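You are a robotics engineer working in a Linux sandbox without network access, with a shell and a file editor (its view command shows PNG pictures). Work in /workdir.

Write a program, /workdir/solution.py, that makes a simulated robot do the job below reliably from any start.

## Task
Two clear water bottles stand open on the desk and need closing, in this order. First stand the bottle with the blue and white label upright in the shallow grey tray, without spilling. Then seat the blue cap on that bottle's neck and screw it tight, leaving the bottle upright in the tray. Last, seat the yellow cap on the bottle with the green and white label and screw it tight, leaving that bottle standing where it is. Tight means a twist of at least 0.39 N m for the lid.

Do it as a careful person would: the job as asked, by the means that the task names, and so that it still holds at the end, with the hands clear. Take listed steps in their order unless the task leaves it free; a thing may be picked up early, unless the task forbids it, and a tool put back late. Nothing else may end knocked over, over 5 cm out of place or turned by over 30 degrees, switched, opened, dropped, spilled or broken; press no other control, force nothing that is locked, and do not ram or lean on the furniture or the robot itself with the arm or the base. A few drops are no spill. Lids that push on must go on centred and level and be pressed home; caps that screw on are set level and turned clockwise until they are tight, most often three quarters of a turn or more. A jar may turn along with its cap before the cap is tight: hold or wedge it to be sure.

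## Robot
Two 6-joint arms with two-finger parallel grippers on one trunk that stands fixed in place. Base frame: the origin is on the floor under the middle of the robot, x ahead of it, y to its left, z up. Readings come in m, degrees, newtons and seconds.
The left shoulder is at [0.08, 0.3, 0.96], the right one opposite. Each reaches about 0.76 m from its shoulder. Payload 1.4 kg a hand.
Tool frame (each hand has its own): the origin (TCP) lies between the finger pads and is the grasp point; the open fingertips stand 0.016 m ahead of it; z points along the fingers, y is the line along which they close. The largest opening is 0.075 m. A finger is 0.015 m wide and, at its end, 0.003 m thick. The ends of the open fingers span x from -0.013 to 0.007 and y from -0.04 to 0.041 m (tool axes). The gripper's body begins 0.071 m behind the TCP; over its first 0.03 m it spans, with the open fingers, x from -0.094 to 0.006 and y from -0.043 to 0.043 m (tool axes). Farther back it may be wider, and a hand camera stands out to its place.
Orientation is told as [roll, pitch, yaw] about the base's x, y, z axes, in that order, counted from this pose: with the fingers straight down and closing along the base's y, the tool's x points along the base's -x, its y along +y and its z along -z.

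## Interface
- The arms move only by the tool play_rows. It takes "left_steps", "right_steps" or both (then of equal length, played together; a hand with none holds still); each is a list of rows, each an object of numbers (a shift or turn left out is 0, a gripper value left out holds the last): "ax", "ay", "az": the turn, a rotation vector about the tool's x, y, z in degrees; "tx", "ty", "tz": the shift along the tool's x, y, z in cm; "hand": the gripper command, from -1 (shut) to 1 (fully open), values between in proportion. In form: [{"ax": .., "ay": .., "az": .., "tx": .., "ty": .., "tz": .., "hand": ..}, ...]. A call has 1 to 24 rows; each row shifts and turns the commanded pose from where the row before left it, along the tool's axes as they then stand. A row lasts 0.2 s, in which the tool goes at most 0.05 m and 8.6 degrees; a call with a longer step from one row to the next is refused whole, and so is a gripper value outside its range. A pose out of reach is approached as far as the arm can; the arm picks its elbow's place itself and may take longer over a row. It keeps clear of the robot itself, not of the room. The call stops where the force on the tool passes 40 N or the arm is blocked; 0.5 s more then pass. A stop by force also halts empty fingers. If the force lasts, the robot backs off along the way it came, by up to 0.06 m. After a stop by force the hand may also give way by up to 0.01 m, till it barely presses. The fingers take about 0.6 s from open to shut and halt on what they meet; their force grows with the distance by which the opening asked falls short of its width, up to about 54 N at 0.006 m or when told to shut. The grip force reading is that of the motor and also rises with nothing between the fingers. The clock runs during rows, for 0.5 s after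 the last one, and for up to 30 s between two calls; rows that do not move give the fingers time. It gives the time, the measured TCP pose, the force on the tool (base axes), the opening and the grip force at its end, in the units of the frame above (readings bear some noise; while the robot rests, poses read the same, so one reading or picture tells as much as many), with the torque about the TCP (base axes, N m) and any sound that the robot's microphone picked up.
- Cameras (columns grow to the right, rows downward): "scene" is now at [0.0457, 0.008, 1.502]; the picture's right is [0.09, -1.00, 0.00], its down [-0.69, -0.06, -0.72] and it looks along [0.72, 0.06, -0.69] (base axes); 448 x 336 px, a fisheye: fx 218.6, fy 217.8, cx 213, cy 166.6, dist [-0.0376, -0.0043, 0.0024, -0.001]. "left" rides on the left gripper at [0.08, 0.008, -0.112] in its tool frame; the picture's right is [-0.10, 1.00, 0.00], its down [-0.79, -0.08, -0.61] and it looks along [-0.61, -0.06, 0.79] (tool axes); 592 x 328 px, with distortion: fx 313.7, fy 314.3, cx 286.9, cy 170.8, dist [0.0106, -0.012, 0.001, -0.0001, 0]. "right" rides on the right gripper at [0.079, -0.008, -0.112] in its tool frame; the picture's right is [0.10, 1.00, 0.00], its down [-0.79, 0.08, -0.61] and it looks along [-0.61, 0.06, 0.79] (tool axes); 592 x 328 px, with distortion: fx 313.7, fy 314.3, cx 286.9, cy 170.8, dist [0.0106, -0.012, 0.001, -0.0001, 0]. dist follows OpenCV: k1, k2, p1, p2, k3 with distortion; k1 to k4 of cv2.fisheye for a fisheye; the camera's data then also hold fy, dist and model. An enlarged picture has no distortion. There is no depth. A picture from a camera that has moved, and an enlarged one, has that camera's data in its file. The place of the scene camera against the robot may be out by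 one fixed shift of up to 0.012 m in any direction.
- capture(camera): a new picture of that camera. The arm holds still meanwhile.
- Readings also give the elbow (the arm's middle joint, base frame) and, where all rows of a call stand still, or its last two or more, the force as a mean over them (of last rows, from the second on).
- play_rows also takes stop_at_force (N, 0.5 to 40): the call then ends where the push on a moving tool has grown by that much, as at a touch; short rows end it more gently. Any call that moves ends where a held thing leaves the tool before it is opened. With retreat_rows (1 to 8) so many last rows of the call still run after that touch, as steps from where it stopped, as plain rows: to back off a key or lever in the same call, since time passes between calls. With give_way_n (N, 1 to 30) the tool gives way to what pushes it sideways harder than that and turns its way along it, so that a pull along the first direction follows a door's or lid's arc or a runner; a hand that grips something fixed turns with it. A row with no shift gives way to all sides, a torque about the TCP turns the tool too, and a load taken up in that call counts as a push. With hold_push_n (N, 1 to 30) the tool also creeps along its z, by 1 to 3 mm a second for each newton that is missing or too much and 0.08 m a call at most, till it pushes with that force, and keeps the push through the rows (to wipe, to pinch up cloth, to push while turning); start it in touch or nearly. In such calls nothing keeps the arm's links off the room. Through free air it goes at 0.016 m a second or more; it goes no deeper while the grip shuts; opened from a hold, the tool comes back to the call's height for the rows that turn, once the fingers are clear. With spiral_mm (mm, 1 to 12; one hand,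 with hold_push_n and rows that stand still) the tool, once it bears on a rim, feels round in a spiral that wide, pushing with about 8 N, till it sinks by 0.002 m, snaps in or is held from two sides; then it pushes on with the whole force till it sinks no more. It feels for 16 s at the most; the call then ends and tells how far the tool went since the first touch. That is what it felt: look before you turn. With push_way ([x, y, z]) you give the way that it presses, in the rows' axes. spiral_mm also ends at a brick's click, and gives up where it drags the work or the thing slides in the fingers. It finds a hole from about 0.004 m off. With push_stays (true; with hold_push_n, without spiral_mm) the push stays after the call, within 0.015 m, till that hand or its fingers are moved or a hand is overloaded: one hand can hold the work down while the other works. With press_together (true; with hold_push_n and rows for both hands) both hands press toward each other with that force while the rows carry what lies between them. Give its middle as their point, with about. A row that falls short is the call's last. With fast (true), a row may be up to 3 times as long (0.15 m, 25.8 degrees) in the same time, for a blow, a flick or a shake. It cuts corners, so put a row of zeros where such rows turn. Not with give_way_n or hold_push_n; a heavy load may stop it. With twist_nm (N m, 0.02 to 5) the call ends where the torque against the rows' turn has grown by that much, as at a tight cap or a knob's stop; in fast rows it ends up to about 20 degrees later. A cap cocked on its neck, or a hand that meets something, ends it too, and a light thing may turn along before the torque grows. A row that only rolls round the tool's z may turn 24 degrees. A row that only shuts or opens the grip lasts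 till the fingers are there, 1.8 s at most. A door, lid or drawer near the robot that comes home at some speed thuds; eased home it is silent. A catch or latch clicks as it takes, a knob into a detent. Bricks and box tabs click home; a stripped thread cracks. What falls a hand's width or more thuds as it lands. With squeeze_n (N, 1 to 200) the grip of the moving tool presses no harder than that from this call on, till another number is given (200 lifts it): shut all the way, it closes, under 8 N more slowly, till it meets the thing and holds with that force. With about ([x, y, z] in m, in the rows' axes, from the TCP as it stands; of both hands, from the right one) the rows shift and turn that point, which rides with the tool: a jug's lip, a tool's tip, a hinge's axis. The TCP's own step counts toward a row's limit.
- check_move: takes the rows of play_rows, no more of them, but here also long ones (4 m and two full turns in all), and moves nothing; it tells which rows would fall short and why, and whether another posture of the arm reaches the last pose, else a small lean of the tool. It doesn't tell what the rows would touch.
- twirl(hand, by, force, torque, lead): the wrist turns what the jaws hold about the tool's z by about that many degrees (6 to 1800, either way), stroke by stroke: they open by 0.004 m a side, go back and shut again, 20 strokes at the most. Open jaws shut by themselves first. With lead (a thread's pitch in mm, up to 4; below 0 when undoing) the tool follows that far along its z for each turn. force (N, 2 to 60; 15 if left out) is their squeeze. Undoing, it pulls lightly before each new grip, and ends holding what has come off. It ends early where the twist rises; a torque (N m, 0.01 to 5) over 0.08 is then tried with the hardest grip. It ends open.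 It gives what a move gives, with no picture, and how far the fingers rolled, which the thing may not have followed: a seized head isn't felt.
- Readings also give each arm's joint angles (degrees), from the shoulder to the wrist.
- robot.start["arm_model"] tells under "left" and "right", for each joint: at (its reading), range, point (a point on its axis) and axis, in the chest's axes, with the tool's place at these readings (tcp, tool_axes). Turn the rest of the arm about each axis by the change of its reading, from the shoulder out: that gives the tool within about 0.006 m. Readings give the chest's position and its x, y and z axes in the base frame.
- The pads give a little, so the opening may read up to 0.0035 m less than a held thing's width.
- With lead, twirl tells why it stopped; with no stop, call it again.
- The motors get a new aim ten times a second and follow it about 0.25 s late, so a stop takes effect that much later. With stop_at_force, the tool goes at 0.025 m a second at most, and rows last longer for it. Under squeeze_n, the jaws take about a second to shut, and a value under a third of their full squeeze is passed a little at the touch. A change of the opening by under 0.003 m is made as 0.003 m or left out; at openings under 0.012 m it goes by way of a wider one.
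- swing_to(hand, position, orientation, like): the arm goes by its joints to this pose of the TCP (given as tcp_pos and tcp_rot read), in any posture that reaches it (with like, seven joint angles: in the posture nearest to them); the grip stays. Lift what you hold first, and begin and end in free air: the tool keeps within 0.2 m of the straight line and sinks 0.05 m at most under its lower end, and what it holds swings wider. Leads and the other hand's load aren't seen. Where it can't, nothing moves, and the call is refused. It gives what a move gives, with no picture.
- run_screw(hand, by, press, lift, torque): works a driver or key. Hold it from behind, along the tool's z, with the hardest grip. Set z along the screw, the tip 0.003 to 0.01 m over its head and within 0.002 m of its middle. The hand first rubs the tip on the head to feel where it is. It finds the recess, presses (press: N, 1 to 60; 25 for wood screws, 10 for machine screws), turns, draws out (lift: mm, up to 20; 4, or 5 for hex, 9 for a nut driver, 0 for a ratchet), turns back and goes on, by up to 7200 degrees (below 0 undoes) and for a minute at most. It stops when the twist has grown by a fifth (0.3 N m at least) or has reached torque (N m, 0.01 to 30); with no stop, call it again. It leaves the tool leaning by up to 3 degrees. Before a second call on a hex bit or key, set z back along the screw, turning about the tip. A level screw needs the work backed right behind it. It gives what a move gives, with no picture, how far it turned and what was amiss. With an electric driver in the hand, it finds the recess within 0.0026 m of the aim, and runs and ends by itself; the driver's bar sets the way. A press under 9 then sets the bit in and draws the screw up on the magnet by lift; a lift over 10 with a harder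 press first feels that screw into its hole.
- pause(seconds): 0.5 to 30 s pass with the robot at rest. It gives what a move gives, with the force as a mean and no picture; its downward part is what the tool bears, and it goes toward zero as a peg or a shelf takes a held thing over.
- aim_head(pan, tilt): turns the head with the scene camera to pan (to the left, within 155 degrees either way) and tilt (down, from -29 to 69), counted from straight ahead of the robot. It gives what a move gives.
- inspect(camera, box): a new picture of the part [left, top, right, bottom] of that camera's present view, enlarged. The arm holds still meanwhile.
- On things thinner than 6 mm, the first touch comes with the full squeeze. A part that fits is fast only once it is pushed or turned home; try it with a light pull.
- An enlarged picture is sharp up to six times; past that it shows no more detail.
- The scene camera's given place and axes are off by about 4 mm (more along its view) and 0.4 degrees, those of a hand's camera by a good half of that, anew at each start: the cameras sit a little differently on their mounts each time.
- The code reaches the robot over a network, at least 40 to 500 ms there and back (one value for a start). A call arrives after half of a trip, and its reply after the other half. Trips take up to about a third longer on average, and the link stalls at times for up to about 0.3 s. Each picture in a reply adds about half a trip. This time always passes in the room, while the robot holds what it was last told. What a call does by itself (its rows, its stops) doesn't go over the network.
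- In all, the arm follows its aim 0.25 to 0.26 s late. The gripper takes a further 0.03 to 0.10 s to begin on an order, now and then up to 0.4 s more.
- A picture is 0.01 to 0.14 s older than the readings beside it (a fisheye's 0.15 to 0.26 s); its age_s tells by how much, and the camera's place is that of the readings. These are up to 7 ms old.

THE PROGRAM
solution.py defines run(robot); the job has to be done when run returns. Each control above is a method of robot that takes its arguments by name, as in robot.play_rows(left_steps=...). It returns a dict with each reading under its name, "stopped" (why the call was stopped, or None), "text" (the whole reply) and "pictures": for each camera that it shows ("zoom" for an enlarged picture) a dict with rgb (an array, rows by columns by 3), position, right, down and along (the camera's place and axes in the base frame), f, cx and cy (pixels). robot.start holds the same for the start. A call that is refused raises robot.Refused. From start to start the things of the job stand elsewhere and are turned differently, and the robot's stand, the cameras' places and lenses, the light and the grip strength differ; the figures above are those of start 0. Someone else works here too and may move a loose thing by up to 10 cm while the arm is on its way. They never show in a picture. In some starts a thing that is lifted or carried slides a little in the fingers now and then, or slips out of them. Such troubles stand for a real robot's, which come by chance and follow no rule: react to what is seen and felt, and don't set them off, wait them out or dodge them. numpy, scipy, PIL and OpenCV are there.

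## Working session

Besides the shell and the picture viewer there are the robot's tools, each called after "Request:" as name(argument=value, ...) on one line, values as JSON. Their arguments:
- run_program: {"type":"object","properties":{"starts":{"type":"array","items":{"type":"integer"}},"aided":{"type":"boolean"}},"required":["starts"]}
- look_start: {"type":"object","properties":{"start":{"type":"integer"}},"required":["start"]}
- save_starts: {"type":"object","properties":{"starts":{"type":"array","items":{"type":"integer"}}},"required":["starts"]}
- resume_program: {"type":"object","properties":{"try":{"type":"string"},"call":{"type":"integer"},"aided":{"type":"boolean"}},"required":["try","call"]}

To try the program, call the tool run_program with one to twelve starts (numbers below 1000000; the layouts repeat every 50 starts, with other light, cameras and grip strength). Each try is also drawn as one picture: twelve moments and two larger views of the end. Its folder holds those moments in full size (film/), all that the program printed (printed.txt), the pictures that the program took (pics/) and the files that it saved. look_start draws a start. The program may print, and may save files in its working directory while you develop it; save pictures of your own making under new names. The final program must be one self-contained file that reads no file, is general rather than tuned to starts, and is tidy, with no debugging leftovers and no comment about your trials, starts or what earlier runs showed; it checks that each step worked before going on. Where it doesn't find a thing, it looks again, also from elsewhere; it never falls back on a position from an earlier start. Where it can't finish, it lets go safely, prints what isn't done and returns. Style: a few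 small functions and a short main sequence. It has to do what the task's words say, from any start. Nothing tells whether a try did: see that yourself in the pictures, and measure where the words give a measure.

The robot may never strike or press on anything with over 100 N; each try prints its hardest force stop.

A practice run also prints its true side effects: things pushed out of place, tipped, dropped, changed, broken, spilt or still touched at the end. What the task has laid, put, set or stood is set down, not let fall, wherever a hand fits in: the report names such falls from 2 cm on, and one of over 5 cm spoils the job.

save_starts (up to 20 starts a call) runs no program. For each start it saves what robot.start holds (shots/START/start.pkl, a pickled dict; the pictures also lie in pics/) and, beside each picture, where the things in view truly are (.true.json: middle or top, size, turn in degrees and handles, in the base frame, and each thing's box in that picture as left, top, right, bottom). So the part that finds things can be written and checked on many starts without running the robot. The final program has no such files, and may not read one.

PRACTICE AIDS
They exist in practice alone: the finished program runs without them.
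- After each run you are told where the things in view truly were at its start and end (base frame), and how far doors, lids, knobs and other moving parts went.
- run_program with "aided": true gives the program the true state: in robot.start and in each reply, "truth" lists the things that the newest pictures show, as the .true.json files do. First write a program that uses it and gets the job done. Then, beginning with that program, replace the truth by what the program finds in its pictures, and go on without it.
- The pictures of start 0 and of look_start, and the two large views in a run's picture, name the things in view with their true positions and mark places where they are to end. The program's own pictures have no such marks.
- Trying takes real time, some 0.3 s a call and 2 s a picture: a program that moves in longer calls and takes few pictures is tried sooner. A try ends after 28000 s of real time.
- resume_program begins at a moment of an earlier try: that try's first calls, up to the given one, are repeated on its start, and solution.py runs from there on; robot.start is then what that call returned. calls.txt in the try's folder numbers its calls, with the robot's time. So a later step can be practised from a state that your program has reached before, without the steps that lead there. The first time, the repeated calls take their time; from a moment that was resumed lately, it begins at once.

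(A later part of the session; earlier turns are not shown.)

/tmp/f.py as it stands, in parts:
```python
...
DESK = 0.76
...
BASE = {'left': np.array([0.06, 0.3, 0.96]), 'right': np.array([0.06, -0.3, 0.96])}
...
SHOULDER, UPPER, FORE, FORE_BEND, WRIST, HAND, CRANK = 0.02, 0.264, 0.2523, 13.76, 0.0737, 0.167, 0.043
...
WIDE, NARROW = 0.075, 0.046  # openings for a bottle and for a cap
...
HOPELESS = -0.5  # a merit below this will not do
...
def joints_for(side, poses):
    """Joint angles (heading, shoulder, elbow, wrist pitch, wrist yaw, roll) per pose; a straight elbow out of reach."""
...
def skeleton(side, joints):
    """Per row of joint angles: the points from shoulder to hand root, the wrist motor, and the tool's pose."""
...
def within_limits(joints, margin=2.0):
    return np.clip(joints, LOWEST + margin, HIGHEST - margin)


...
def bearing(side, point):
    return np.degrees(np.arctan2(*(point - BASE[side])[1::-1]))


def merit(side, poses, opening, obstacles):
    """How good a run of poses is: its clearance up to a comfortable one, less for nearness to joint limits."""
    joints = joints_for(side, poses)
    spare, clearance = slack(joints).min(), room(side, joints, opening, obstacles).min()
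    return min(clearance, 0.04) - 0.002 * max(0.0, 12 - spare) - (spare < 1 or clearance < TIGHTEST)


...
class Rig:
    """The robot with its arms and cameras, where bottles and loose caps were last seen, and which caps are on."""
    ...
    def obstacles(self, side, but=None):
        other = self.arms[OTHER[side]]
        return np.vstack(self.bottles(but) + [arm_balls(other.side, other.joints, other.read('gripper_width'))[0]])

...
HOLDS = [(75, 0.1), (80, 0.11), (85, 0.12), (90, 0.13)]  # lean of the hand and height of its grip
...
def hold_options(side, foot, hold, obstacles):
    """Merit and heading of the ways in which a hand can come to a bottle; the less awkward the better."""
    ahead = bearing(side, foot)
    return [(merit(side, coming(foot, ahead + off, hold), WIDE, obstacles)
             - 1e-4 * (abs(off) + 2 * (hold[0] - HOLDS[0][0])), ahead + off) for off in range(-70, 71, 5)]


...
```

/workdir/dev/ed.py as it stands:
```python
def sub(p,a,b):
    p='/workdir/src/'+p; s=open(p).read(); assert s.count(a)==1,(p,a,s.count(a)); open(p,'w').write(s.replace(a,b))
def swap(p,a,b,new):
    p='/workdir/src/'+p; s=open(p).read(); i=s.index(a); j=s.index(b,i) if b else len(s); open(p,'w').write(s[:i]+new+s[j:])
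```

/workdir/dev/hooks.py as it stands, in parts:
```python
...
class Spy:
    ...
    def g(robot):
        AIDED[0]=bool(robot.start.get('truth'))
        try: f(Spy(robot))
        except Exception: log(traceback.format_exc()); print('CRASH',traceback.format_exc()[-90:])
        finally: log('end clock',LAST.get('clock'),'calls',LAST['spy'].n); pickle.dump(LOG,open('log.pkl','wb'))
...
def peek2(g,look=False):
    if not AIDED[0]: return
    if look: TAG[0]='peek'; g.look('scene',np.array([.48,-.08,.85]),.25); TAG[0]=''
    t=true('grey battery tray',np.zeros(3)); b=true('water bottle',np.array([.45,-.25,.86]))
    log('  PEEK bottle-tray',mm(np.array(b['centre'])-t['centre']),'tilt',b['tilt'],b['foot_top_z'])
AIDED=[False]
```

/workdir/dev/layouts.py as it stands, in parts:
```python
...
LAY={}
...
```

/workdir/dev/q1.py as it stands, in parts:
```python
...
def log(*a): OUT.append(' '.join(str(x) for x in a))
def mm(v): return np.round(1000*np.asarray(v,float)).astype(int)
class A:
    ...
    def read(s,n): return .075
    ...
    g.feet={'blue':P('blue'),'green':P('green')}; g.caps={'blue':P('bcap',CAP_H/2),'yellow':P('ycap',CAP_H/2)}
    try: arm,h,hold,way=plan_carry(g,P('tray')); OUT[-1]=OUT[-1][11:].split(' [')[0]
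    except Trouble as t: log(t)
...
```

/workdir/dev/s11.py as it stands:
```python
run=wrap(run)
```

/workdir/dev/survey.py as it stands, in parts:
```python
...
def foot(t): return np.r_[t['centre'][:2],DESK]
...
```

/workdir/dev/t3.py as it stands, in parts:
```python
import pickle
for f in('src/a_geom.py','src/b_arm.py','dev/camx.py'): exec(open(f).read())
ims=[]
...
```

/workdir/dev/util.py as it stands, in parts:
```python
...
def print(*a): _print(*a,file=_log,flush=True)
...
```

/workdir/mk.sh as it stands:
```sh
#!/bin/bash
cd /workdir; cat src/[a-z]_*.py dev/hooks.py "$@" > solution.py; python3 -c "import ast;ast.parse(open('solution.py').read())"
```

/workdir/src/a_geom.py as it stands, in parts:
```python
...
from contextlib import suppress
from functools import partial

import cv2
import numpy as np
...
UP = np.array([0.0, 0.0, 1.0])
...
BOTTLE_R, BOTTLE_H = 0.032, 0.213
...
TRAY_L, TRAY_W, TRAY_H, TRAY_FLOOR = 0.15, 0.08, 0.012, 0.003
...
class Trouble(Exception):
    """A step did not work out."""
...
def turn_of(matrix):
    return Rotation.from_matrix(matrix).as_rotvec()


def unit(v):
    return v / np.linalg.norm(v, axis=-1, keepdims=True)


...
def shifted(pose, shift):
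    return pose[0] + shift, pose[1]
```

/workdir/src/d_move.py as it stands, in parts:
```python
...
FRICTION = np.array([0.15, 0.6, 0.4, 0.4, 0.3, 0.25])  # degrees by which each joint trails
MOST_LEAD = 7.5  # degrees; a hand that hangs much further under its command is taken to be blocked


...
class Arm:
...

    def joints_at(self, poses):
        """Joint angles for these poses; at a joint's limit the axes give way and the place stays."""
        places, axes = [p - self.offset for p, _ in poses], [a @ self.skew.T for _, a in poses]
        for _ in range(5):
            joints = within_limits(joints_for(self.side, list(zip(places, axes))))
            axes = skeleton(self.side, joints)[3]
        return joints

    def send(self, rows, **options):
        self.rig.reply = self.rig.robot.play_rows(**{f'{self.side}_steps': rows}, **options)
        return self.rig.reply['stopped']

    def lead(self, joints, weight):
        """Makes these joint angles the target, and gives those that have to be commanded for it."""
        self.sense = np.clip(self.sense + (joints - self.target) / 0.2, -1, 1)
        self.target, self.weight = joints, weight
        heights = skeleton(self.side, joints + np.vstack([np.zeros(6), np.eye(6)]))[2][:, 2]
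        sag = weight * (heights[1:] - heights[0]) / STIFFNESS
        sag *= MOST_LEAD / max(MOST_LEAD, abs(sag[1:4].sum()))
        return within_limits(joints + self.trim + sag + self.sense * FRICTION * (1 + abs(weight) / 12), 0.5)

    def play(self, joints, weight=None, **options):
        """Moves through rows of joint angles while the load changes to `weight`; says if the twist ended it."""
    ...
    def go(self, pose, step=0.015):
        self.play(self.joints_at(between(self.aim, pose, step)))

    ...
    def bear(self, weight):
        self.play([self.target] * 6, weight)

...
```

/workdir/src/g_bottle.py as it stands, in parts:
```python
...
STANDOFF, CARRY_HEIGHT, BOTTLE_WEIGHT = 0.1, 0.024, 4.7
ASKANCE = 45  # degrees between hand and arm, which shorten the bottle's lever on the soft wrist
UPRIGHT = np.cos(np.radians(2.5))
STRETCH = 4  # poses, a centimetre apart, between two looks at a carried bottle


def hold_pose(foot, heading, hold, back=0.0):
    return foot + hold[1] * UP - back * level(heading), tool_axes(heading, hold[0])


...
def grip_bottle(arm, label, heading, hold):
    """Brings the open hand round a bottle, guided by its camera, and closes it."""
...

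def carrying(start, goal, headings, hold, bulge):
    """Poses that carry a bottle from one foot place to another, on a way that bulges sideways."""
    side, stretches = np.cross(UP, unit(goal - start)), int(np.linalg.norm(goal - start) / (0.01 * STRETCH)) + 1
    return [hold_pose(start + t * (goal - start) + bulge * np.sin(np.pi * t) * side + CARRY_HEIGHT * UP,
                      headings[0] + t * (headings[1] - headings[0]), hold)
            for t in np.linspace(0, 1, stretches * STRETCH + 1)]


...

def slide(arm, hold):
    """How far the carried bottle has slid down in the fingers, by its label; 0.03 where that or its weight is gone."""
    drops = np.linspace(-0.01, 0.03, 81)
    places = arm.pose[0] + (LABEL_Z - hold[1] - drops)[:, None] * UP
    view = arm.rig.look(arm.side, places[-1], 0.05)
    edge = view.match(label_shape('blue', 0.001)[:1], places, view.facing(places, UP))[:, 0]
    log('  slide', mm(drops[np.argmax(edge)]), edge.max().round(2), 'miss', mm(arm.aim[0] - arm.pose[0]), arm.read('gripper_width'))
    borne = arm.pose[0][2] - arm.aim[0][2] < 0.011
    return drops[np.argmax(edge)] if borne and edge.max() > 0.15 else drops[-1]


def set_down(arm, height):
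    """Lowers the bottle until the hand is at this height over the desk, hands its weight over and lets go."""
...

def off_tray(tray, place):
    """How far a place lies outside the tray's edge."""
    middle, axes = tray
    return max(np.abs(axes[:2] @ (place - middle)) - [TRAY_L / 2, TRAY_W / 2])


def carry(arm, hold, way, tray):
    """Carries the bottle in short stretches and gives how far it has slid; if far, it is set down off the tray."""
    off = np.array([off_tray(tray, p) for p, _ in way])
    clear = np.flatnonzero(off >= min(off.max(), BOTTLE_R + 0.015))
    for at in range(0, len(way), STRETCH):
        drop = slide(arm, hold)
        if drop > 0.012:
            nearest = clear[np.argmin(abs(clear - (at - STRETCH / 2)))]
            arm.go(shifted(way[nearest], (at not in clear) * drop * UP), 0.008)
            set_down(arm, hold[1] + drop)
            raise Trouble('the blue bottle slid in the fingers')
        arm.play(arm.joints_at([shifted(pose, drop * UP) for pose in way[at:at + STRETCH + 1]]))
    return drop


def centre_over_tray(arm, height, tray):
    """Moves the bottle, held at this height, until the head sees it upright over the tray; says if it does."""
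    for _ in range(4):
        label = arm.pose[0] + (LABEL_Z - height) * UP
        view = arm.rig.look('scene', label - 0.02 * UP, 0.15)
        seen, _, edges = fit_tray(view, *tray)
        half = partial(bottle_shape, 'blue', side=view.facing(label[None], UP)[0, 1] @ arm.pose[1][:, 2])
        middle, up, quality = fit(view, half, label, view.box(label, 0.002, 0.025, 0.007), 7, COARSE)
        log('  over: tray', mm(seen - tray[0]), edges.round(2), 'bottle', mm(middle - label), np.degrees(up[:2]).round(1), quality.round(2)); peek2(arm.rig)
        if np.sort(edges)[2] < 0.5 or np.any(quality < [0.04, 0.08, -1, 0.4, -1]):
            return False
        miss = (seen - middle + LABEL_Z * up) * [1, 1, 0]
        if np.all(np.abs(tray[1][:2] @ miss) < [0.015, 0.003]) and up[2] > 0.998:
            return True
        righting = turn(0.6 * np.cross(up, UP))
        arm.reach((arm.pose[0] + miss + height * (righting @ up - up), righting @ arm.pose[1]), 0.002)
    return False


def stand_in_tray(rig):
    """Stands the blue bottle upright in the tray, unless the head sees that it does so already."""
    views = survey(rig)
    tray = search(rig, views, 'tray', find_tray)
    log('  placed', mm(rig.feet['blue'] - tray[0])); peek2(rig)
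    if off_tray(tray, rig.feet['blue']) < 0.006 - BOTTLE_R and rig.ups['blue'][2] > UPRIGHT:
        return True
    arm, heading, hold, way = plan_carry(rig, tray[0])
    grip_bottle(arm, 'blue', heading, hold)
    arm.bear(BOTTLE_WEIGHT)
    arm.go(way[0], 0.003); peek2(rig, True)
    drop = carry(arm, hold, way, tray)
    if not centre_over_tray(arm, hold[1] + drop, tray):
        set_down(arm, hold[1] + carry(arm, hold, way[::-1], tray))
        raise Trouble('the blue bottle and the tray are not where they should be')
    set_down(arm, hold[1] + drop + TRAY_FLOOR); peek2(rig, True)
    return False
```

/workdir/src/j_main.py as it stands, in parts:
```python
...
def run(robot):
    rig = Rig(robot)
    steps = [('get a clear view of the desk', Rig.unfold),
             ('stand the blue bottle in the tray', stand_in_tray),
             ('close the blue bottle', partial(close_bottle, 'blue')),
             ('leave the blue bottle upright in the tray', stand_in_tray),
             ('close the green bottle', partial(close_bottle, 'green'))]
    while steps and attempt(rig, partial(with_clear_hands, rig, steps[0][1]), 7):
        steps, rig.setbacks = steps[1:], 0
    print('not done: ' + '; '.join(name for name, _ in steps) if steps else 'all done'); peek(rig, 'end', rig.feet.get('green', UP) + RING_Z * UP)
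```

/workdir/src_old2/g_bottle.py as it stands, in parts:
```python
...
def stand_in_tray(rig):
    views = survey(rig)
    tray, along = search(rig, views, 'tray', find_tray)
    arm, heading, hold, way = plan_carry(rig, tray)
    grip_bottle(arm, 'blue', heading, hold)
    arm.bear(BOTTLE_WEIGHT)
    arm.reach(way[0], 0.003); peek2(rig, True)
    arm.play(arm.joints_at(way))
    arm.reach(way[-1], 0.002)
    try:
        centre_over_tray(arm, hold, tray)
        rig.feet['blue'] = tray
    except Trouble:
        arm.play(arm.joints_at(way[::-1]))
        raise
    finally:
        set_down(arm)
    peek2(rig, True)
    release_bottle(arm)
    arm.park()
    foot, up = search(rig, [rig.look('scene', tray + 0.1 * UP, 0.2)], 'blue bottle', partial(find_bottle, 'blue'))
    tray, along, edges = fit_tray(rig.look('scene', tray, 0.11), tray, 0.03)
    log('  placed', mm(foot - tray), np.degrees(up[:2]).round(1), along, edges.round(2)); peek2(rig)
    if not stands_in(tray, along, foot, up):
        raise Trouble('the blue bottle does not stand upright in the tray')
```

```bash
cd /workdir && for d in runs/04[0-3]_*; do echo "$d $(grep -m1 'carry plan' $d/log.txt | cut -c12-40) $(grep -m1 'over: tray' $d/log.txt | sed 's/  */ /g' | cut -c7-130)"; done
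```

```text
runs/040_start53 0.0467 right 45.0000000000000  tray [ 0.5 -0.6 0. ] [0.03 0.87 0.32 0.7 ] bottle [ 6. 23.5 0.6] [-5.4 4. ] [ 0.01 -0.01 0.08 0.6 0.37]
runs/040_start57 0.0467 right 45.0 (75, 0.1) [  tray [0.1 0. 0. ] [0.15 0.79 0.88 0.59] bottle [ 3.5 -5.1 5.6] [6.5 4.2] [ 0. 0.38 0.54 -0. 0.26]
runs/040_start58 0.0467 right 45.0 (75, 0.1) [  tray [-15. 1.9 0. ] [0.13 0.03 0.14 0.6 ] bottle [-0.6 -5.6 2.9] [-1.8 -3.4] [0.24 0.11 0.31 0.76 0.54]
runs/040_start76 0.0467 right 44.9999999999999  tray [ 0.6 -0.1 0. ] [0.11 0.85 0.36 0.82] bottle [-0.5 19.8 -1.2] [4.1 4.8] [0.08 0.03 0.03 0.71 0.46]
runs/041_start100 0.0466 right 45.0 (75, 0.1) [  tray [ 1.7 -0.2 0. ] [0.28 0.87 0.84 0.44] bottle [-0.2 4.8 1.1] [-1.5 -0.3] [0.24 0.34 0.24 0.76 0.54]
runs/041_start101 0.0467 right 45.0 (75, 0.1) [  tray [ 0.9 -0.4 0. ] [0.25 0.89 0.86 0.4 ] bottle [-0.6 5.2 0.7] [-0.5 0.3] [0.17 0.26 0.5 0.73 0.45]
runs/041_start102 0.045 right 60.0 (75, 0.1) [   tray [0.1 0.1 0. ] [0.47 0.91 0.82 0.36] bottle [ 0.8 -1.7 3.7] [ 1. -2.7] [0.19 0.27 0.23 0.68 0.43]
runs/041_start104 0.0466 left 45.0 (75, 0.1) [0  tray [1.4 0.6 0. ] [0.01 0.9 0.6 0.62] bottle [-0.9 0.2 1. ] [ 3. -1.9] [0.3 0.21 0.34 0.79 0.53]
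runs/041_start106 0.043 right 44.99999999999999  tray [ 1.2 -0.9 0. ] [0.35 0.86 0.83 0.36] bottle [-0.1 6.9 -0.1] [ 0.4 -0.8] [0.13 0.18 0.5 0.65 0.34]
runs/041_start109 0.0466 right 45.0 (75, 0.1) [  tray [ 1. -0.1 0. ] [0.28 0.83 0.84 0.44] bottle [1.8 5. 2. ] [-1.2 -0.2] [0.15 0.26 0.56 0.65 0.39]
runs/041_start110 0.0467 right 45.0 (75, 0.1) [  tray [ 1.1 -0. 0. ] [0.16 0.86 0.88 0.38] bottle [0.5 3.7 2.1] [-1.2 -0.4] [0.11 0.2 0.48 0.68 0.47]
runs/041_start115 0.0467 right 45.0 (75, 0.1) [  tray [0.3 0.4 0. ] [0.21 0.91 0.88 0.47] bottle [-1.5 5.1 0.5] [ 0.1 -1.1] [0.23 0.34 0.41 0.72 0.4 ]
runs/041_start117 0.0467 right 44.9999999999999  tray [ 1. -0.2 0. ] [0.39 0.84 0.85 0.31] bottle [-2.7 -2.3 1.3] [-0.5 -0.1] [0.19 0.2 0.56 0.73 0.46]
runs/041_start123 0.0467 right 45.0000000000000  tray [ 0.7 -0.1 0. ] [0.26 0.82 0.88 0.37] bottle [-3.3 2.5 0. ] [0.3 0.5] [0.12 0.18 0.7 0.68 0.35]
runs/041_start124 0.0467 right 45.0000000000000  tray [ 0.5 -0.2 0. ] [0.34 0.86 0.85 0.45] bottle [-1.4 1.6 1.1] [-1.3 -0.6] [0.18 0.24 0.42 0.69 0.42]
runs/041_start168 0.0467 right 44.9999999999999  tray [ 0.8 -0.1 0. ] [0.36 0.83 0.84 0.4 ] bottle [0.5 0.5 2.6] [-0.5 -0.1] [0.22 0.29 0.52 0.74 0.49]
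runs/042_start100 0.0466 right 44.9999999999999  tray [2.2 0. 0. ] [0.27 0.87 0.84 0.47] bottle [-2. 4.6 -0.3] [-0.8 -0.3] [0.24 0.24 0.29 0.76 0.54]
runs/042_start110 0.0467 right 44.9999999999999  tray [1.8 0.2 0. ] [0.15 0.83 0.88 0.36] bottle [-0.1 5.1 1.5] [-0.9 -0.1] [0.08 0.2 0.49 0.69 0.47]
runs/042_start150 0.0453 left 45.0 (75, 0.1) [0  tray [ 0.2 -0.3 0. ] [0.24 0.87 0.84 0.45] bottle [-1.1 3.7 0.8] [-0.6 -0.4] [0.28 0.27 0.32 0.73 0.5 ]
runs/042_start152 0.045 right 60.0 (75, 0.1) [0  tray [ 0.8 -0.5 0. ] [0.6 0.89 0.84 0.38] bottle [ 2.1 -1.6 4.6] [-1.5 -1.8] [0.16 0.23 0.23 0.71 0.44]
runs/042_start160 0.0467 right 44.9999999999999  tray [ 0.9 -0.4 0. ] [0.07 0.81 0.88 0.4 ] bottle [-0.1 3.2 1.8] [-1.4 -0.3] [0.12 0.2 0.54 0.68 0.55]
runs/042_start161 0.0462 right 50.0 (75, 0.1) [  tray [ 0.6 -0.2 0. ] [0.25 0.9 0.88 0.38] bottle [-1.5 0.7 1.3] [-1.1 -0.1] [0.19 0.17 0.5 0.73 0.47]
runs/042_start200 0.0458 left 45.0 (75, 0.1) [   tray [ 3.8 -0.8 0. ] [-0.14 0.89 0.74 0.57] bottle [-1.8 -2.5 1.8] [5.3 0.9] [0.26 0.23 0.6 0.68 0.58]
runs/042_start222 0.0467 right 45.0 (75, 0.1) [  tray [ 3.4 -0.7 0. ] [0.19 0.88 0.85 0.44] bottle [0.8 1.5 2.7] [-3.8 -0.1] [0.12 0.11 0.23 0.66 0.49]
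runs/043_start103 0.0467 right 45.0 (75, 0.1) [  tray [ 0.6 -0.3 0. ] [0.29 0.92 0.86 0.31] bottle [1.5 0.4 3.5] [-1.3 -0.2] [0.11 0.2 0.23 0.68 0.49]
runs/043_start105 0.0216 right 60.0 (75, 0.1) [  tray [1.2 0.3 0. ] [0.32 0.89 0.85 0.41] bottle [-0.2 7.2 0.3] [-0.3 1.6] [0.21 0.25 0.56 0.73 0.48]
runs/043_start108 0.0467 right 45.0 (75, 0.1) [  tray [ 1.1 -0.2 0. ] [0.16 0.86 0.88 0.26] bottle [-1.3 2.4 1.1] [-1.8 -0.1] [0.18 0.19 0.51 0.71 0.41]
runs/043_start112 0.0467 right 45.0 (75, 0.1) [  tray [0.6 0.3 0. ] [0.35 0.9 0.86 0.49] bottle [1.4 3.4 2.5] [-1.2 -0.4] [0.23 0.24 0.34 0.73 0.46]
runs/043_start113 0.0463 left 45.0 (75, 0.1) [0  tray [ 0.2 -1. 0. ] [0.2 0.85 0.73 0.52] bottle [-0.7 -0.3 2.1] [ 4.2 -1. ] [0.32 0.29 0.7 0.77 0.48]
runs/043_start114 0.0467 right 45.0 (75, 0.1) [  tray [ 0.7 -0.2 0. ] [0.18 0.83 0.88 0.39] bottle [-2.2 4.9 0.2] [ 0.2 -0.6] [0.22 0.23 0.6 0.74 0.53]
runs/043_start120 0.0427 right 55.0 (75, 0.1) [  tray [ 0.7 -0.4 0. ] [0.38 0.9 0.82 0.31] bottle [-2.6 7.6 -1.9] [-0.8 -0.5] [0.23 0.34 0.34 0.74 0.47]
runs/043_start128 0.041 right 55.0 (80, 0.11) [  tray [ 1.3 -0.2 0. ] [0.23 0.91 0.88 0.42] bottle [-1.6 4.6 0.5] [-0.9 0.4] [0.26 0.14 0.49 0.76 0.56]
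runs/043_start157 0.0467 right 44.9999999999999  tray [ 0.6 -0. 0. ] [0.22 0.88 0.88 0.3 ] bottle [-1.4 4.8 0.7] [-0.2 -0.9] [0.23 0.24 0.57 0.73 0.48]
runs/043_start204 0.0466 left 45.0 (75, 0.1) [0  tray [4.4 0. 0. ] [-0.06 0.9 0.64 0.86] bottle [ 2.8 2. -0.9] [ 3.3 -2.4] [0.32 0.3 0.38 0.8 0.53]
runs/043_start229 0.0466 right 44.9999999999999  tray [ 0.2 -0.1 0. ] [0.29 0.82 0.86 0.45] bottle [-0.8 7. 0.2] [-0.6 -1.8] [0.1 0.41 0.63 0.6 0.31]
runs/043_start250 0.0458 left 45.0 (75, 0.1) [0  tray [ -8.2 -16.1 0. ] [ 0.17 0.8 0.05 -0.02] bottle [-6.1 -6.7 -0.6] [ 6.9 -0.1] [0.16 0.31 0.59 0.55 0.67]
```

```bash
cd /workdir && cp -r src src_old8 && cat dev/layouts.py | cut -c1-200 && cat > dev/q7.py <<'E'
exec(open('/workdir/dev/q1.py').read().split('for s,l in LAY')[0])
for s,l in LAY.items():
    OUT=[]; g=Rig.__new__(Rig); g.setbacks=0; g.arms={k:A(g,k) for k in BASE}; P=lambda k,z=0:np.r_[l[k],DESK+z]
    g.feet={'blue':P('blue'),'green':P('green')}; foot=P('blue'); goal=P('tray'); o=[]
    for side in BASE:
        ob=g.obstacles(side,but='blue')
        ops=hold_options(side,foot,HOLDS[0],ob)
        o.append(side[0]+' '+' '.join(f'{1000*m:3.0f}' if m>-.5 else '  .' for m,h in ops[::2]))
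    print(f'{s:2}',mm(foot[:2]),' | '.join(o))
E
python3 dev/q7.py
```

```text
import json
LAY={}
for s in range(30):
    b=[];tray=None
    for c in ['scene','left','right']:
        for t in json.load(open(f'/workdir/shots/{s}/pics/000_{c}.true.json'))['things']:
            if t['name']=='water bottle' and t['centre'][:2] not in b: b.append(t['centre'][:2])
            if t['name']=='grey battery tray' and 'top' in t: tray=t['top'][:2]
    b.sort(key=lambda p:p[1])
    LAY[s]=dict(blue=b[0],green=b[1],tray=tray,bcap=[tray[0]+.1,tray[1]-.08],ycap=[tray[0]+.1,tray[1]+.39])
 0 [607  88] l   .   .   .   .   .   .   7  36  39  38  37  36  35  34   . | r   .   .  27  36  37  38  39  40  39  38  37  36  27   .   .
 1 [494 -66] l   .  -0   .   .   .   .   .   .   .   .   2  21  34  34   . | r   .   .   .  -2  19  35  29  27  29  38  37  36  35  34   .
 2 [576 -53] l   .   .   .   .   .   .   .   .   .   .   .   .  -7  -3   . | r   .   .   .   .   .   .  -3  10  17  21  22  25  29  34   .
 3 [575  22] l   .  15   .   .  -1  33  39  40  39  38  37  36  35  34   . | r   .  33  35  36  37  38  39  40  39  38  37  36  35  33   .
 4 [633 148] l   .   .   .   .   .  -7   3  27  39  38  37  36  35  34   . | r   .   .   .   .  21  32  36  39  36  32  21   .   .   .   .
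 5 [519  35] l   . -11   .   .   .   .   .   .   .   .   .   .   .   .   . | r   .   .   .   .   .   .   .   .   .   .   0   8  13  14   .
 6 [442  -1] l   .   .   .   .   .   .   .   .   .   .   .   2  13  26   . | r   .   .   .  -2  11  22  23  23  26  35  37  36  35  34   .
 7 [505  68] l   .   .   .   .  19  38  33  31  33  38  37  36  35  34   . | r   .  34  35  36  37  38  39  40  39  38  37  36  35  34   .
 8 [535  -1] l   .  24   .   .  -6  27  39  40  39  38  37  36  35  34   . | r   .  34  35  36  37  38  39  40  39  38  37  36  35  34   .
 9 [552  18] l   .  19   9   .   .   .   .   .   .   .   .   .  -6  13   . | r   .   .   .   .   .   .   4  21  30  38  37  36  35  34   .
10 [528  18] l   .   1  -8   .   .   .   .   .   .   .   .   .   .  -9   . | r   .   .   .   .   .   .   .   2  12  23  36  36  35  34   .
11 [481 -23] l   .   .   .   .   .   .   .   .   .   .   .   .  -6   5   . | r   .   .   .   .   .  -2   6  11  19  25  28  32  35  34   .
12 [530 104] l   .  -4   .   .   .   .   .   .   .   .   .  -6   4  13   . | r   .   .   .   .   .   2  11  23  34  38  37  36  35  29   .
13 [512 -49] l   .  34  14   .   .   .   9  39  39  38  37  36  35  34   . | r   .   4  35  36  37  38  39  38  39  38  37  36  35  34   .
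14 [459   2] l   .   .   .   .   .   .   .   .   .  -6  13  26  35  34   . | r   .   .  -1  20  31  38  33  30  33  38  37  36  35  34   .
15 [553  33] l   .   .   .   .   .   .   .   .   1  20  31  36  35  34   . | r   .   .   2  23  34  38  39  40  39  38  37  36  35  34   .
16 [469 127] l   .   .   .   .   .   .   .   .   . -14  14  26  35  34   . | r   .   .   3  14  26  38  39  40  39  38  37  36  35  34   .
17 [540  11] l   .   .   .   .   .   .   .   .   5  15  25  36  35  34   . | r   .  -4   5  17  30  38  39  40  39  38  37  36  35  34   .
18 [593  69] l   .  34  35  17   .   .   .   .   .   .   .   4  27  34   . | r   .   .   .   .   .   0  30  40  39  38  37  36  35   .   .
19 [551 -43] l   .   .   .   .   .   .  -4  25  39  38  37  36  35  34   . | r   .  23  35  36  37  38  39  40  39  38  37  36  35  34   .
20 [606 -34] l   . -24   .   .   .   .   .   .   .   .   .   .   .   .   . | r   .   .   .   .   .   .   .   .   .   2  14  24  29  30   .
21 [580 105] l   .  12  -4   .   .   .   .   .   .   .   .   .   4  15   . | r   .   .   .   .   .   .   5  20  29  38  37  36  32   .   .
22 [593  37] l   .  12  -8   .   .   .   .   .   .   .   .   6  25  34   . | r   .   .   .   .   .   5  27  38  39  38  37  36  35  25   .
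23 [477  15] l   .   .   .   .   .   .   .   .  -6   6  16  28  35  34   . | r   .  -6   5  17  31  38  39  40  39  38  37  36  35  34   .
24 [565  19] l   .  14  -8   .   .   .   .   5  14  32  37  36  35  34   . | r   .   .  12  33  37  38  39  40  39  38  37  36  35  34   .
25 [532 -59] l   .   .   .   .   .   .   .   .   0  12  22  32  35  34   . | r   .   .   5  15  27  38  39  40  39  38  37  36  35  34   .
26 [539 113] l   .  12   .   .   .   .   .   .   .  14  37  36  35  34   . | r   .   .   .  18  37  38  39  40  39  38  37  36  35  24   .
27 [512 -49] l   .   .   .   .   .   .   .   .  -5   1  11  22  35  34   . | r   .   .  -5   6  19  33  39  38  39  38  37  36  35  34   .
28 [585  27] l   .  -0   .   .   .   .   .   .   .   .   .   .   .   .   . | r   .   .   .   .   .   .   .   .   .  -3   8  21  29  28   .
29 [555  16] l   .   .   .   .   .   .   .   .   .   .   .  -5   5  15   . | r   .   .   .   .   .  -1  11  25  37  38  37  36  35  34   .
```

```bash
cd /workdir && for f in $(grep -l "was blocked" runs/03[4-9]*/log.txt runs/04*/log.txt); do echo "== $f $(grep -c MOST_LEAD $(dirname $f)/solution.py)"; grep -v "^    reach\|park miss" $f | grep -B3 -m1 "was blocked" | sed 's/  */ /g' | cut -c1-150; done 2>/dev/null | head -80
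```

```text
== runs/042_start150/log.txt 0
 slide -2.5 0.74 miss [-0.8 -0.9 1.6] 0.0636
 slide -2.5 0.75 miss [-0.6 0.6 0.8] 0.0636
 slide -2.5 0.8 miss [-0.4 0.9 0.9] 0.0636
 [34] play_rows stops so far: 1 | stopped in row 5 (left hand): the arm was blocked; the commanded pose is now the measured one
== runs/043_start250/log.txt 2
 slide -1.0 0.53 miss [-1. 1.9 -4. ] 0.0635
 slide -1.5 0.57 miss [-1.6 1.5 -0.3] 0.0635
 slide -2.0 0.65 miss [ 1. -0.5 7.9] 0.0635
 [84] play_rows stops so far: 1 | stopped in row 5 (left hand): the arm was blocked; the commanded pose is now the measured one
```

```bash
cd /workdir && cat dev/ed.py && python3 dev/q1.py > /tmp/q1_before.txt; cat /tmp/q1_before.txt | cut -c1-230
```

```text
def sub(p,a,b):
    p='/workdir/src/'+p; s=open(p).read(); assert s.count(a)==1,(p,a,s.count(a)); open(p,'w').write(s.replace(a,b))
def swap(p,a,b,new):
    p='/workdir/src/'+p; s=open(p).read(); i=s.index(a); j=s.index(b,i) if b else len(s); open(p,'w').write(s[:i]+new+s[j:])
0 0.0458 left 45.0 (75, 0.1) | 0.0427 0 0 (90, 0.13) | TAKE r 0.025 45 35 | 0.0425 0 5 (90, 0.13) | TAKE l -0.004 50 35
1 0.0467 right 45.0 (75, 0.1) | 0.0425 0 10 (90, 0.13) | TAKE r 0.03 90 35 | 0.0398 0 -15 (85, 0.12) | TAKE l 0.04 0 35
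2 0.045 right 60.0 (75, 0.1) | 0.0427 0 5 (90, 0.13) | TAKE r 0.025 50 35 | 0.0316 0 5 (90, 0.13) | TAKE l 0.04 0 35
3 0.0467 right 45.0 (75, 0.1) | 0.0427 0 0 (90, 0.13) | TAKE r 0.025 45 35 | 0.0426 0 5 (90, 0.13) | TAKE l 0.034 60 35
4 0.0466 left 45.0 (75, 0.1) | 0.0428 0 0 (90, 0.13) | TAKE r 0.026 40 35 | 0.0346 -10 0 (90, 0.13) | TAKE l 0.012 -110 -30 | TAKE l 0.04 0 35
5 0.0216 right 60.0 (75, 0.1) | 0.0425 0 10 (90, 0.13) | TAKE r 0.03 90 35 | 0.0403 -10 -30 (90, 0.13) | TAKE l 0.04 0 35
6 0.0438 right 45.0 (75, 0.1) | 0.0436 0 -5 (90, 0.13) | TAKE r 0.027 90 35 | 0.0426 10 20 (90, 0.13) | TAKE l 0.018 -90 35
7 0.0467 right 45.00000000000001 (75, 0.1) | 0.0404 0 0 (85, 0.12) | TAKE r 0.032 85 35 | 0.0426 0 5 (90, 0.13) | TAKE l 0.015 -95 -30 | TAKE l 0.04 0 35
8 0.0467 right 44.99999999999999 (75, 0.1) | 0.0404 0 0 (85, 0.12) | TAKE r 0.032 85 35 | 0.0427 0 0 (90, 0.13) | TAKE l 0.019 55 0 | TAKE l 0.04 0 35
9 0.0466 right 45.0 (75, 0.1) | 0.0439 0 -5 (90, 0.13) | TAKE r 0.031 90 35 | 0.0413 0 -20 (90, 0.13) | TAKE l 0.04 0 35
10 0.0467 right 45.0 (75, 0.1) | 0.0411 10 20 (90, 0.13) | TAKE r 0.032 85 35 | 0.0401 0 -15 (85, 0.12) | TAKE l 0.04 0 35
11 0.0461 right 49.99999999999999 (75, 0.1) | 0.0424 0 15 (90, 0.13) | TAKE r 0.032 85 35 | 0.0401 0 -15 (85, 0.12) | TAKE l 0.04 0 35
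12 0.0467 right 45.0 (75, 0.1) | 0.0431 0 0 (90, 0.13) | TAKE r 0.03 90 35 | 0.0436 0 5 (90, 0.13) | TAKE l 0.026 -60 35
13 0.0463 left 45.0 (75, 0.1) | 0.0436 0 -5 (90, 0.13) | TAKE r 0.027 90 35 | 0.0438 0 5 (90, 0.13) | TAKE l 0.021 -85 35
14 0.0467 right 44.99999999999999 (75, 0.1) | 0.0427 0 5 (90, 0.13) | TAKE r 0.032 85 35 | 0.0438 0 10 (90, 0.13) | TAKE l 0.04 0 35
15 0.0467 right 45.0 (75, 0.1) | 0.0428 0 0 (90, 0.13) | TAKE r 0.026 40 35 | 0.0428 0 5 (90, 0.13) | TAKE l 0.037 -30 35
16 0.0466 right 44.99999999999999 (75, 0.1) | 0.0439 0 -5 (90, 0.13) | TAKE r 0.031 90 35 | 0.0427 0 0 (90, 0.13) | TAKE l 0.013 55 -10 | TAKE l 0.04 0 35
17 0.0467 right 44.99999999999999 (75, 0.1) | 0.0431 0 0 (90, 0.13) | TAKE r 0.03 90 35 | 0.043 0 10 (90, 0.13) | TAKE l 0.013 -85 35
18 0.0467 right 45.00000000000001 (75, 0.1) | 0.0436 0 -5 (90, 0.13) | TAKE r 0.03 90 35 | 0.0437 0 5 (90, 0.13) | TAKE l 0.038 -25 35
19 0.0467 right 45.0 (75, 0.1) | 0.0431 0 0 (90, 0.13) | TAKE r 0.03 90 35 | 0.043 0 10 (90, 0.13) | TAKE l 0.016 -85 35
20 0.0417 right 55.0 (75, 0.1) | 0.0427 0 5 (90, 0.13) | TAKE r 0.025 50 35 | 0.0339 0 0 (85, 0.12) | TAKE l 0.04 0 35
21 0.0467 right 44.99999999999999 (75, 0.1) | 0.0427 0 0 (90, 0.13) | TAKE r 0.025 45 35 | 0.043 0 0 (90, 0.13) | TAKE l 0.037 -30 35
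22 0.0467 right 44.99999999999999 (75, 0.1) | 0.0429 0 -5 (90, 0.13) | TAKE r 0.025 45 35 | 0.0434 0 5 (90, 0.13) | TAKE l 0.038 -15 35
23 0.0466 right 45.0 (75, 0.1) | 0.0414 0 -25 (90, 0.13) | TAKE r 0.032 85 35 | 0.043 0 0 (90, 0.13) | TAKE l 0.037 -10 35
24 0.0467 right 45.0 (75, 0.1) | 0.0431 0 0 (90, 0.13) | TAKE r 0.03 90 35 | 0.0436 0 5 (90, 0.13) | TAKE l 0.03 -65 35
25 0.0467 right 45.0 (75, 0.1) | 0.0431 0 0 (90, 0.13) | TAKE r 0.03 90 35 | 0.0427 0 0 (90, 0.13) | TAKE l 0.04 0 35
26 0.0467 right 45.0 (75, 0.1) | 0.0404 0 0 (85, 0.12) | TAKE r 0.032 85 35 | 0.0432 0 5 (90, 0.13) | TAKE l 0.034 -55 35
27 0.0467 right 45.00000000000001 (75, 0.1) | 0.0436 0 -5 (90, 0.13) | TAKE r 0.03 90 35 | 0.0428 0 0 (90, 0.13) | TAKE l 0.04 0 35
28 0.0409 right 55.0 (80, 0.11) | 0.0398 20 30 (90, 0.13) | TAKE r 0.026 40 35 | 0.0411 -10 -20 (90, 0.13) | TAKE l 0.04 0 35
29 0.0466 right 45.0 (75, 0.1) | 0.0445 0 -10 (90, 0.13) | TAKE r 0.031 90 35 | 0.0434 0 5 (90, 0.13) | TAKE l 0.034 -55 35
```

```bash
cd /workdir && python3 - <<'E'
exec(open('/workdir/dev/ed.py').read())
sub('d_move.py',"MOST_LEAD = 7.5  # degrees; a hand that hangs much further under its command is taken to be blocked\n","STRETCHED = FORE_BEND + 15  # an elbow nearer to straight than this makes the reckoned force unsteady\n")
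sub('d_move.py',"        sag *= MOST_LEAD / max(MOST_LEAD, abs(sag[1:4].sum()))\n","")
swap('d_move.py','    def joints_at','    def send','''    def joints_at(self, poses):
        """Joint angles for these poses; at a joint's limit or at full stretch the axes give way and the place stays."""
        places, axes = [p - self.offset for p, _ in poses], np.array([a @ self.skew.T for _, a in poses])
        for _ in range(12):
            joints = within_limits(joints_for(self.side, list(zip(places, axes))))
            outwards = np.outer((joints[:, 2] < STRETCHED) * axes[:, 2, 2], [0, 0, 0, 1, 0, 0])
            axes = skeleton(self.side, joints + outwards)[3]
        give(self, poses, places, joints)
        if np.abs(skeleton(self.side, joints)[2] - places).max() > 0.01:
            raise Trouble(f'the {self.side} arm cannot get there')
        return joints

''')
sub('a_geom.py',"from functools import partial\n","from functools import partial\nfrom itertools import product\n")
sub('g_bottle.py',"STRETCH = 4  # poses, a centimetre apart, between two looks at a carried bottle\n","LEG = 4  # poses, a centimetre apart, between two looks at a carried bottle\nBESIDE = BOTTLE_R + 0.015  # this far off the tray, a bottle can be set on the desk\n")
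swap('g_bottle.py','def carrying','def slide','''def off_tray(tray, place):
    """How far a place lies outside the tray's edge."""
    middle, axes = tray
    return max(np.abs(axes[:2] @ (place - middle)) - [TRAY_L / 2, TRAY_W / 2])


def carrying(start, goal, headings, hold, bulge):
    """Poses that carry a bottle from one foot place to another, on a way that bulges sideways."""
    side, legs = np.cross(UP, unit(goal - start)), int(np.linalg.norm(goal - start) / (0.01 * LEG)) + 1
    return [hold_pose(start + t * (goal - start) + bulge * np.sin(np.pi * t) * side + CARRY_HEIGHT * UP,
                      headings[0] + t * (headings[1] - headings[0]), hold)
            for t in np.linspace(0, 1, legs * LEG + 1)]


def askance_hold(side, foot, hold, sense, obstacles, watched=False):
    """Merit and heading of a hold with the wrist bent to one side; a watched bottle must show to the head."""
    ahead, sight = bearing(side, foot), np.degrees(np.arctan2(foot[1], foot[0]))
    return max((score - 4e-4 * (max(0, ASKANCE - sense * (heading - ahead))
                                + watched * max(0, 75 - abs(heading - sight))), heading)
               for score, heading in hold_options(side, foot, hold, obstacles))


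def plan_carry(rig, tray):
    """The arm, its heading at the blue bottle, its hold, and its way to the tray or, where that is awkward, half way."""
    foot, plans = rig.feet['blue'], []
    halfway = (foot + tray[0]) / 2
    goals = [(tray[0], True)] + [(halfway, False)] * bool(off_tray(tray, halfway) > BESIDE)
    for (goal, final), side, hold, sense in product(goals, BASE, HOLDS[:2], (-1, 1)):
        obstacles = rig.obstacles(side, but='blue')
        take, first = askance_hold(side, foot, hold, sense, obstacles)
        put, last = askance_hold(side, goal, hold, sense, obstacles, final)
        for bulge in (0, -0.06, 0.06, -0.12, 0.12):
            way = carrying(foot, goal, (first, last), hold, bulge)
            passing = min(np.linalg.norm((p - rig.feet['green'])[:2]) for p, _ in way) - 2 * BOTTLE_R
            moving = min(passing - (passing < 0), merit(side, way, WIDE, obstacles))
            scores = [take, put, moving - 0.05 * abs(bulge)]
            plans.append((min(scores) + 0.1 * sum(scores) + 0.008 * final, side, first, hold, way))
    score, side, heading, hold, way = max(plans, key=lambda plan: plan[0])
    log('carry plan', round(score, 4), side, round(heading - bearing(side, foot)), round(np.degrees(np.arctan2(*way[-1][1][1::-1, 2])) - bearing(side, way[-1][0])), hold, 'HALF' * bool(off_tray(tray, way[-1][0]) > 0), mm(way[len(way)//2][0] - (way[0][0] + way[-1][0]) / 2))
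    if score < HOPELESS:
        raise Trouble('there is no room to carry the blue bottle')
    return rig.arms[side], heading, hold, way


''')
swap('g_bottle.py','''def off_tray(tray, place):
    """How far a place lies outside the tray's edge."""
    middle, axes = tray
    return max(np.abs(axes[:2] @ (place - middle)) - [TRAY_L / 2, TRAY_W / 2])


def carry(''','def centre_over_tray','''def carry(arm, hold, way, tray):
    """Carries the bottle in short legs and gives how far it has slid; if far, it is set down off the tray."""
    off = np.array([off_tray(tray, p) for p, _ in way])
    clear = np.flatnonzero(off >= min(off.max(), BESIDE))
    for at in range(0, len(way), LEG):
        drop = slide(arm, hold)
        if drop > 0.012:
            nearest = clear[np.argmin(abs(clear - (at - LEG / 2)))]
            arm.go(shifted(way[nearest], (at not in clear) * drop * UP), 0.008)
            set_down(arm, hold[1] + drop)
            raise Trouble('the blue bottle slid in the fingers')
        arm.play(arm.joints_at([shifted(pose, drop * UP) for pose in way[at:at + LEG + 1]]))
    return drop


''')
swap('g_bottle.py','    arm, heading, hold, way = plan_carry(rig, tray[0])',None,'''    arm, heading, hold, way = plan_carry(rig, tray)
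    grip_bottle(arm, 'blue', heading, hold)
    arm.bear(BOTTLE_WEIGHT)
    arm.go(way[0], 0.003); peek2(rig, True)
    height = hold[1] + carry(arm, hold, way, tray)
    if off_tray(tray, way[-1][0]) > 0:
        set_down(arm, height)
    elif centre_over_tray(arm, height, tray):
        set_down(arm, height + TRAY_FLOOR); peek2(rig, True)
    else:
        set_down(arm, hold[1] + carry(arm, hold, way[::-1], tray))
        raise Trouble('the blue bottle and the tray are not where they should be')
    return False
''')
sub('j_main.py','steps[0][1]), 7)','steps[0][1]), 8)')
s=open('dev/hooks.py').read()
s=s.replace("AIDED=[False]","""def give(arm,poses,places,joints):
    _,_,p,ax=skeleton(arm.side,joints); e=np.abs(p-places).max(); a=max(np.degrees(np.linalg.norm(turn_of(x@arm.skew@q[1].T))) for x,q in zip(ax,poses))
    if e>.002 or a>2: log('  GIVE',arm.side,mm(e),round(a,1),'elbow',joints[:,2].min().round(),sys._getframe(2).f_code.co_name,sys._getframe(3).f_code.co_name)
AIDED=[False]""")
open('dev/hooks.py','w').write(s)
s=open('dev/q1.py').read()
s=s.replace("plan_carry(g,P('tray')); OUT[-1]=OUT[-1][11:].split(' [')[0]","plan_carry(g,(P('tray'),np.eye(3))); OUT[-1]=OUT[-1][11:].split(' [')[0]")
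open('dev/q1.py','w').write(s)
E
cat dev/strip.py; time python3 dev/q1.py | cut -d'|' -f1
```

```text
import glob,re,ast,sys
out=[]
for line in ''.join(open(f).read() for f in sorted(glob.glob('/workdir/src/[a-z]_*.py'))).split('\n'):
    if re.match(r'\s*(log|peek2?)\(',line): continue
    line=re.sub(r'; (log|peek2?)\(.*$','',line).replace('; before = arm.pose[1]','')
    out.append(line)
text='\n'.join(out)
ast.parse(text)
assert not re.search(r'(?<![.\w])(log|peek2?|mm)\(|LAST',text)
open(sys.argv[1],'w').write(text)
for i,l in enumerate(out,1):
    if len(l)>120: print('long',i,len(l),l[:80])
print(len(out),'lines')
0 0.0534 right 45 45 (80, 0.11)  
1 0.0546 right 45 45 (75, 0.1)  
2 0.053 right 60 45 (75, 0.1)  
3 0.0546 right 45 45 (75, 0.1)  
4 0.0466 left 45 45 (75, 0.1) HALF 
5 0.0295 right 60 45 (75, 0.1)  
6 0.0518 right 45 45 (75, 0.1)  
7 0.0546 right 45 45 (75, 0.1)  
8 0.0546 right 45 45 (75, 0.1)  
9 0.0546 right 45 45 (75, 0.1)  
10 0.0546 right 45 45 (75, 0.1)  
11 0.0541 right 50 45 (75, 0.1)  
12 0.0546 right 45 45 (75, 0.1)  
13 0.0529 left -60 -45 (75, 0.1)  
14 0.0546 right 45 45 (75, 0.1)  
15 0.0546 right 45 45 (75, 0.1)  
16 0.0546 right 45 45 (75, 0.1)  
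17 0.0546 right 45 45 (75, 0.1)  
18 0.0546 right 45 45 (75, 0.1)  
19 0.0546 right 45 45 (75, 0.1)  
20 0.0496 right 55 45 (75, 0.1)  
21 0.0546 right 45 45 (75, 0.1)  
22 0.0546 right 45 45 (75, 0.1)  
23 0.0546 right 45 45 (75, 0.1)  
24 0.0546 right 45 45 (75, 0.1)  
25 0.0546 right 45 45 (75, 0.1)  
26 0.0546 right 45 45 (75, 0.1)  
27 0.0546 right 45 45 (75, 0.1)  
28 0.0489 right 55 45 (80, 0.11)  
29 0.0546 right 45 45 (75, 0.1)  
real	1m18.659s
user	1m10.577s
sys	0m1.023s
```

```bash
cd /workdir && sed -i "s/r'\\\\s\*(log|peek2?)\\\\('/r'\\\\s*(log|peek2?|give)\\\\('/; s/(log|peek2?|mm)/(log|peek2?|mm|give)/" dev/strip.py && grep -n give dev/strip.py && python3 dev/strip.py /tmp/final.py && ./mk.sh dev/s11.py && python3 -c "import ast;ast.parse(open('/workdir/solution.py').read())"
```

```text
4:    if re.match(r'\s*(log|peek2?|give)\(',line): continue
9:assert not re.search(r'(?<![.\w])(log|peek2?|mm|give)\(|LAST',text)
long 798 121     """The arm, its heading at the blue bottle, its hold, and its way to the tra
1198 lines
```

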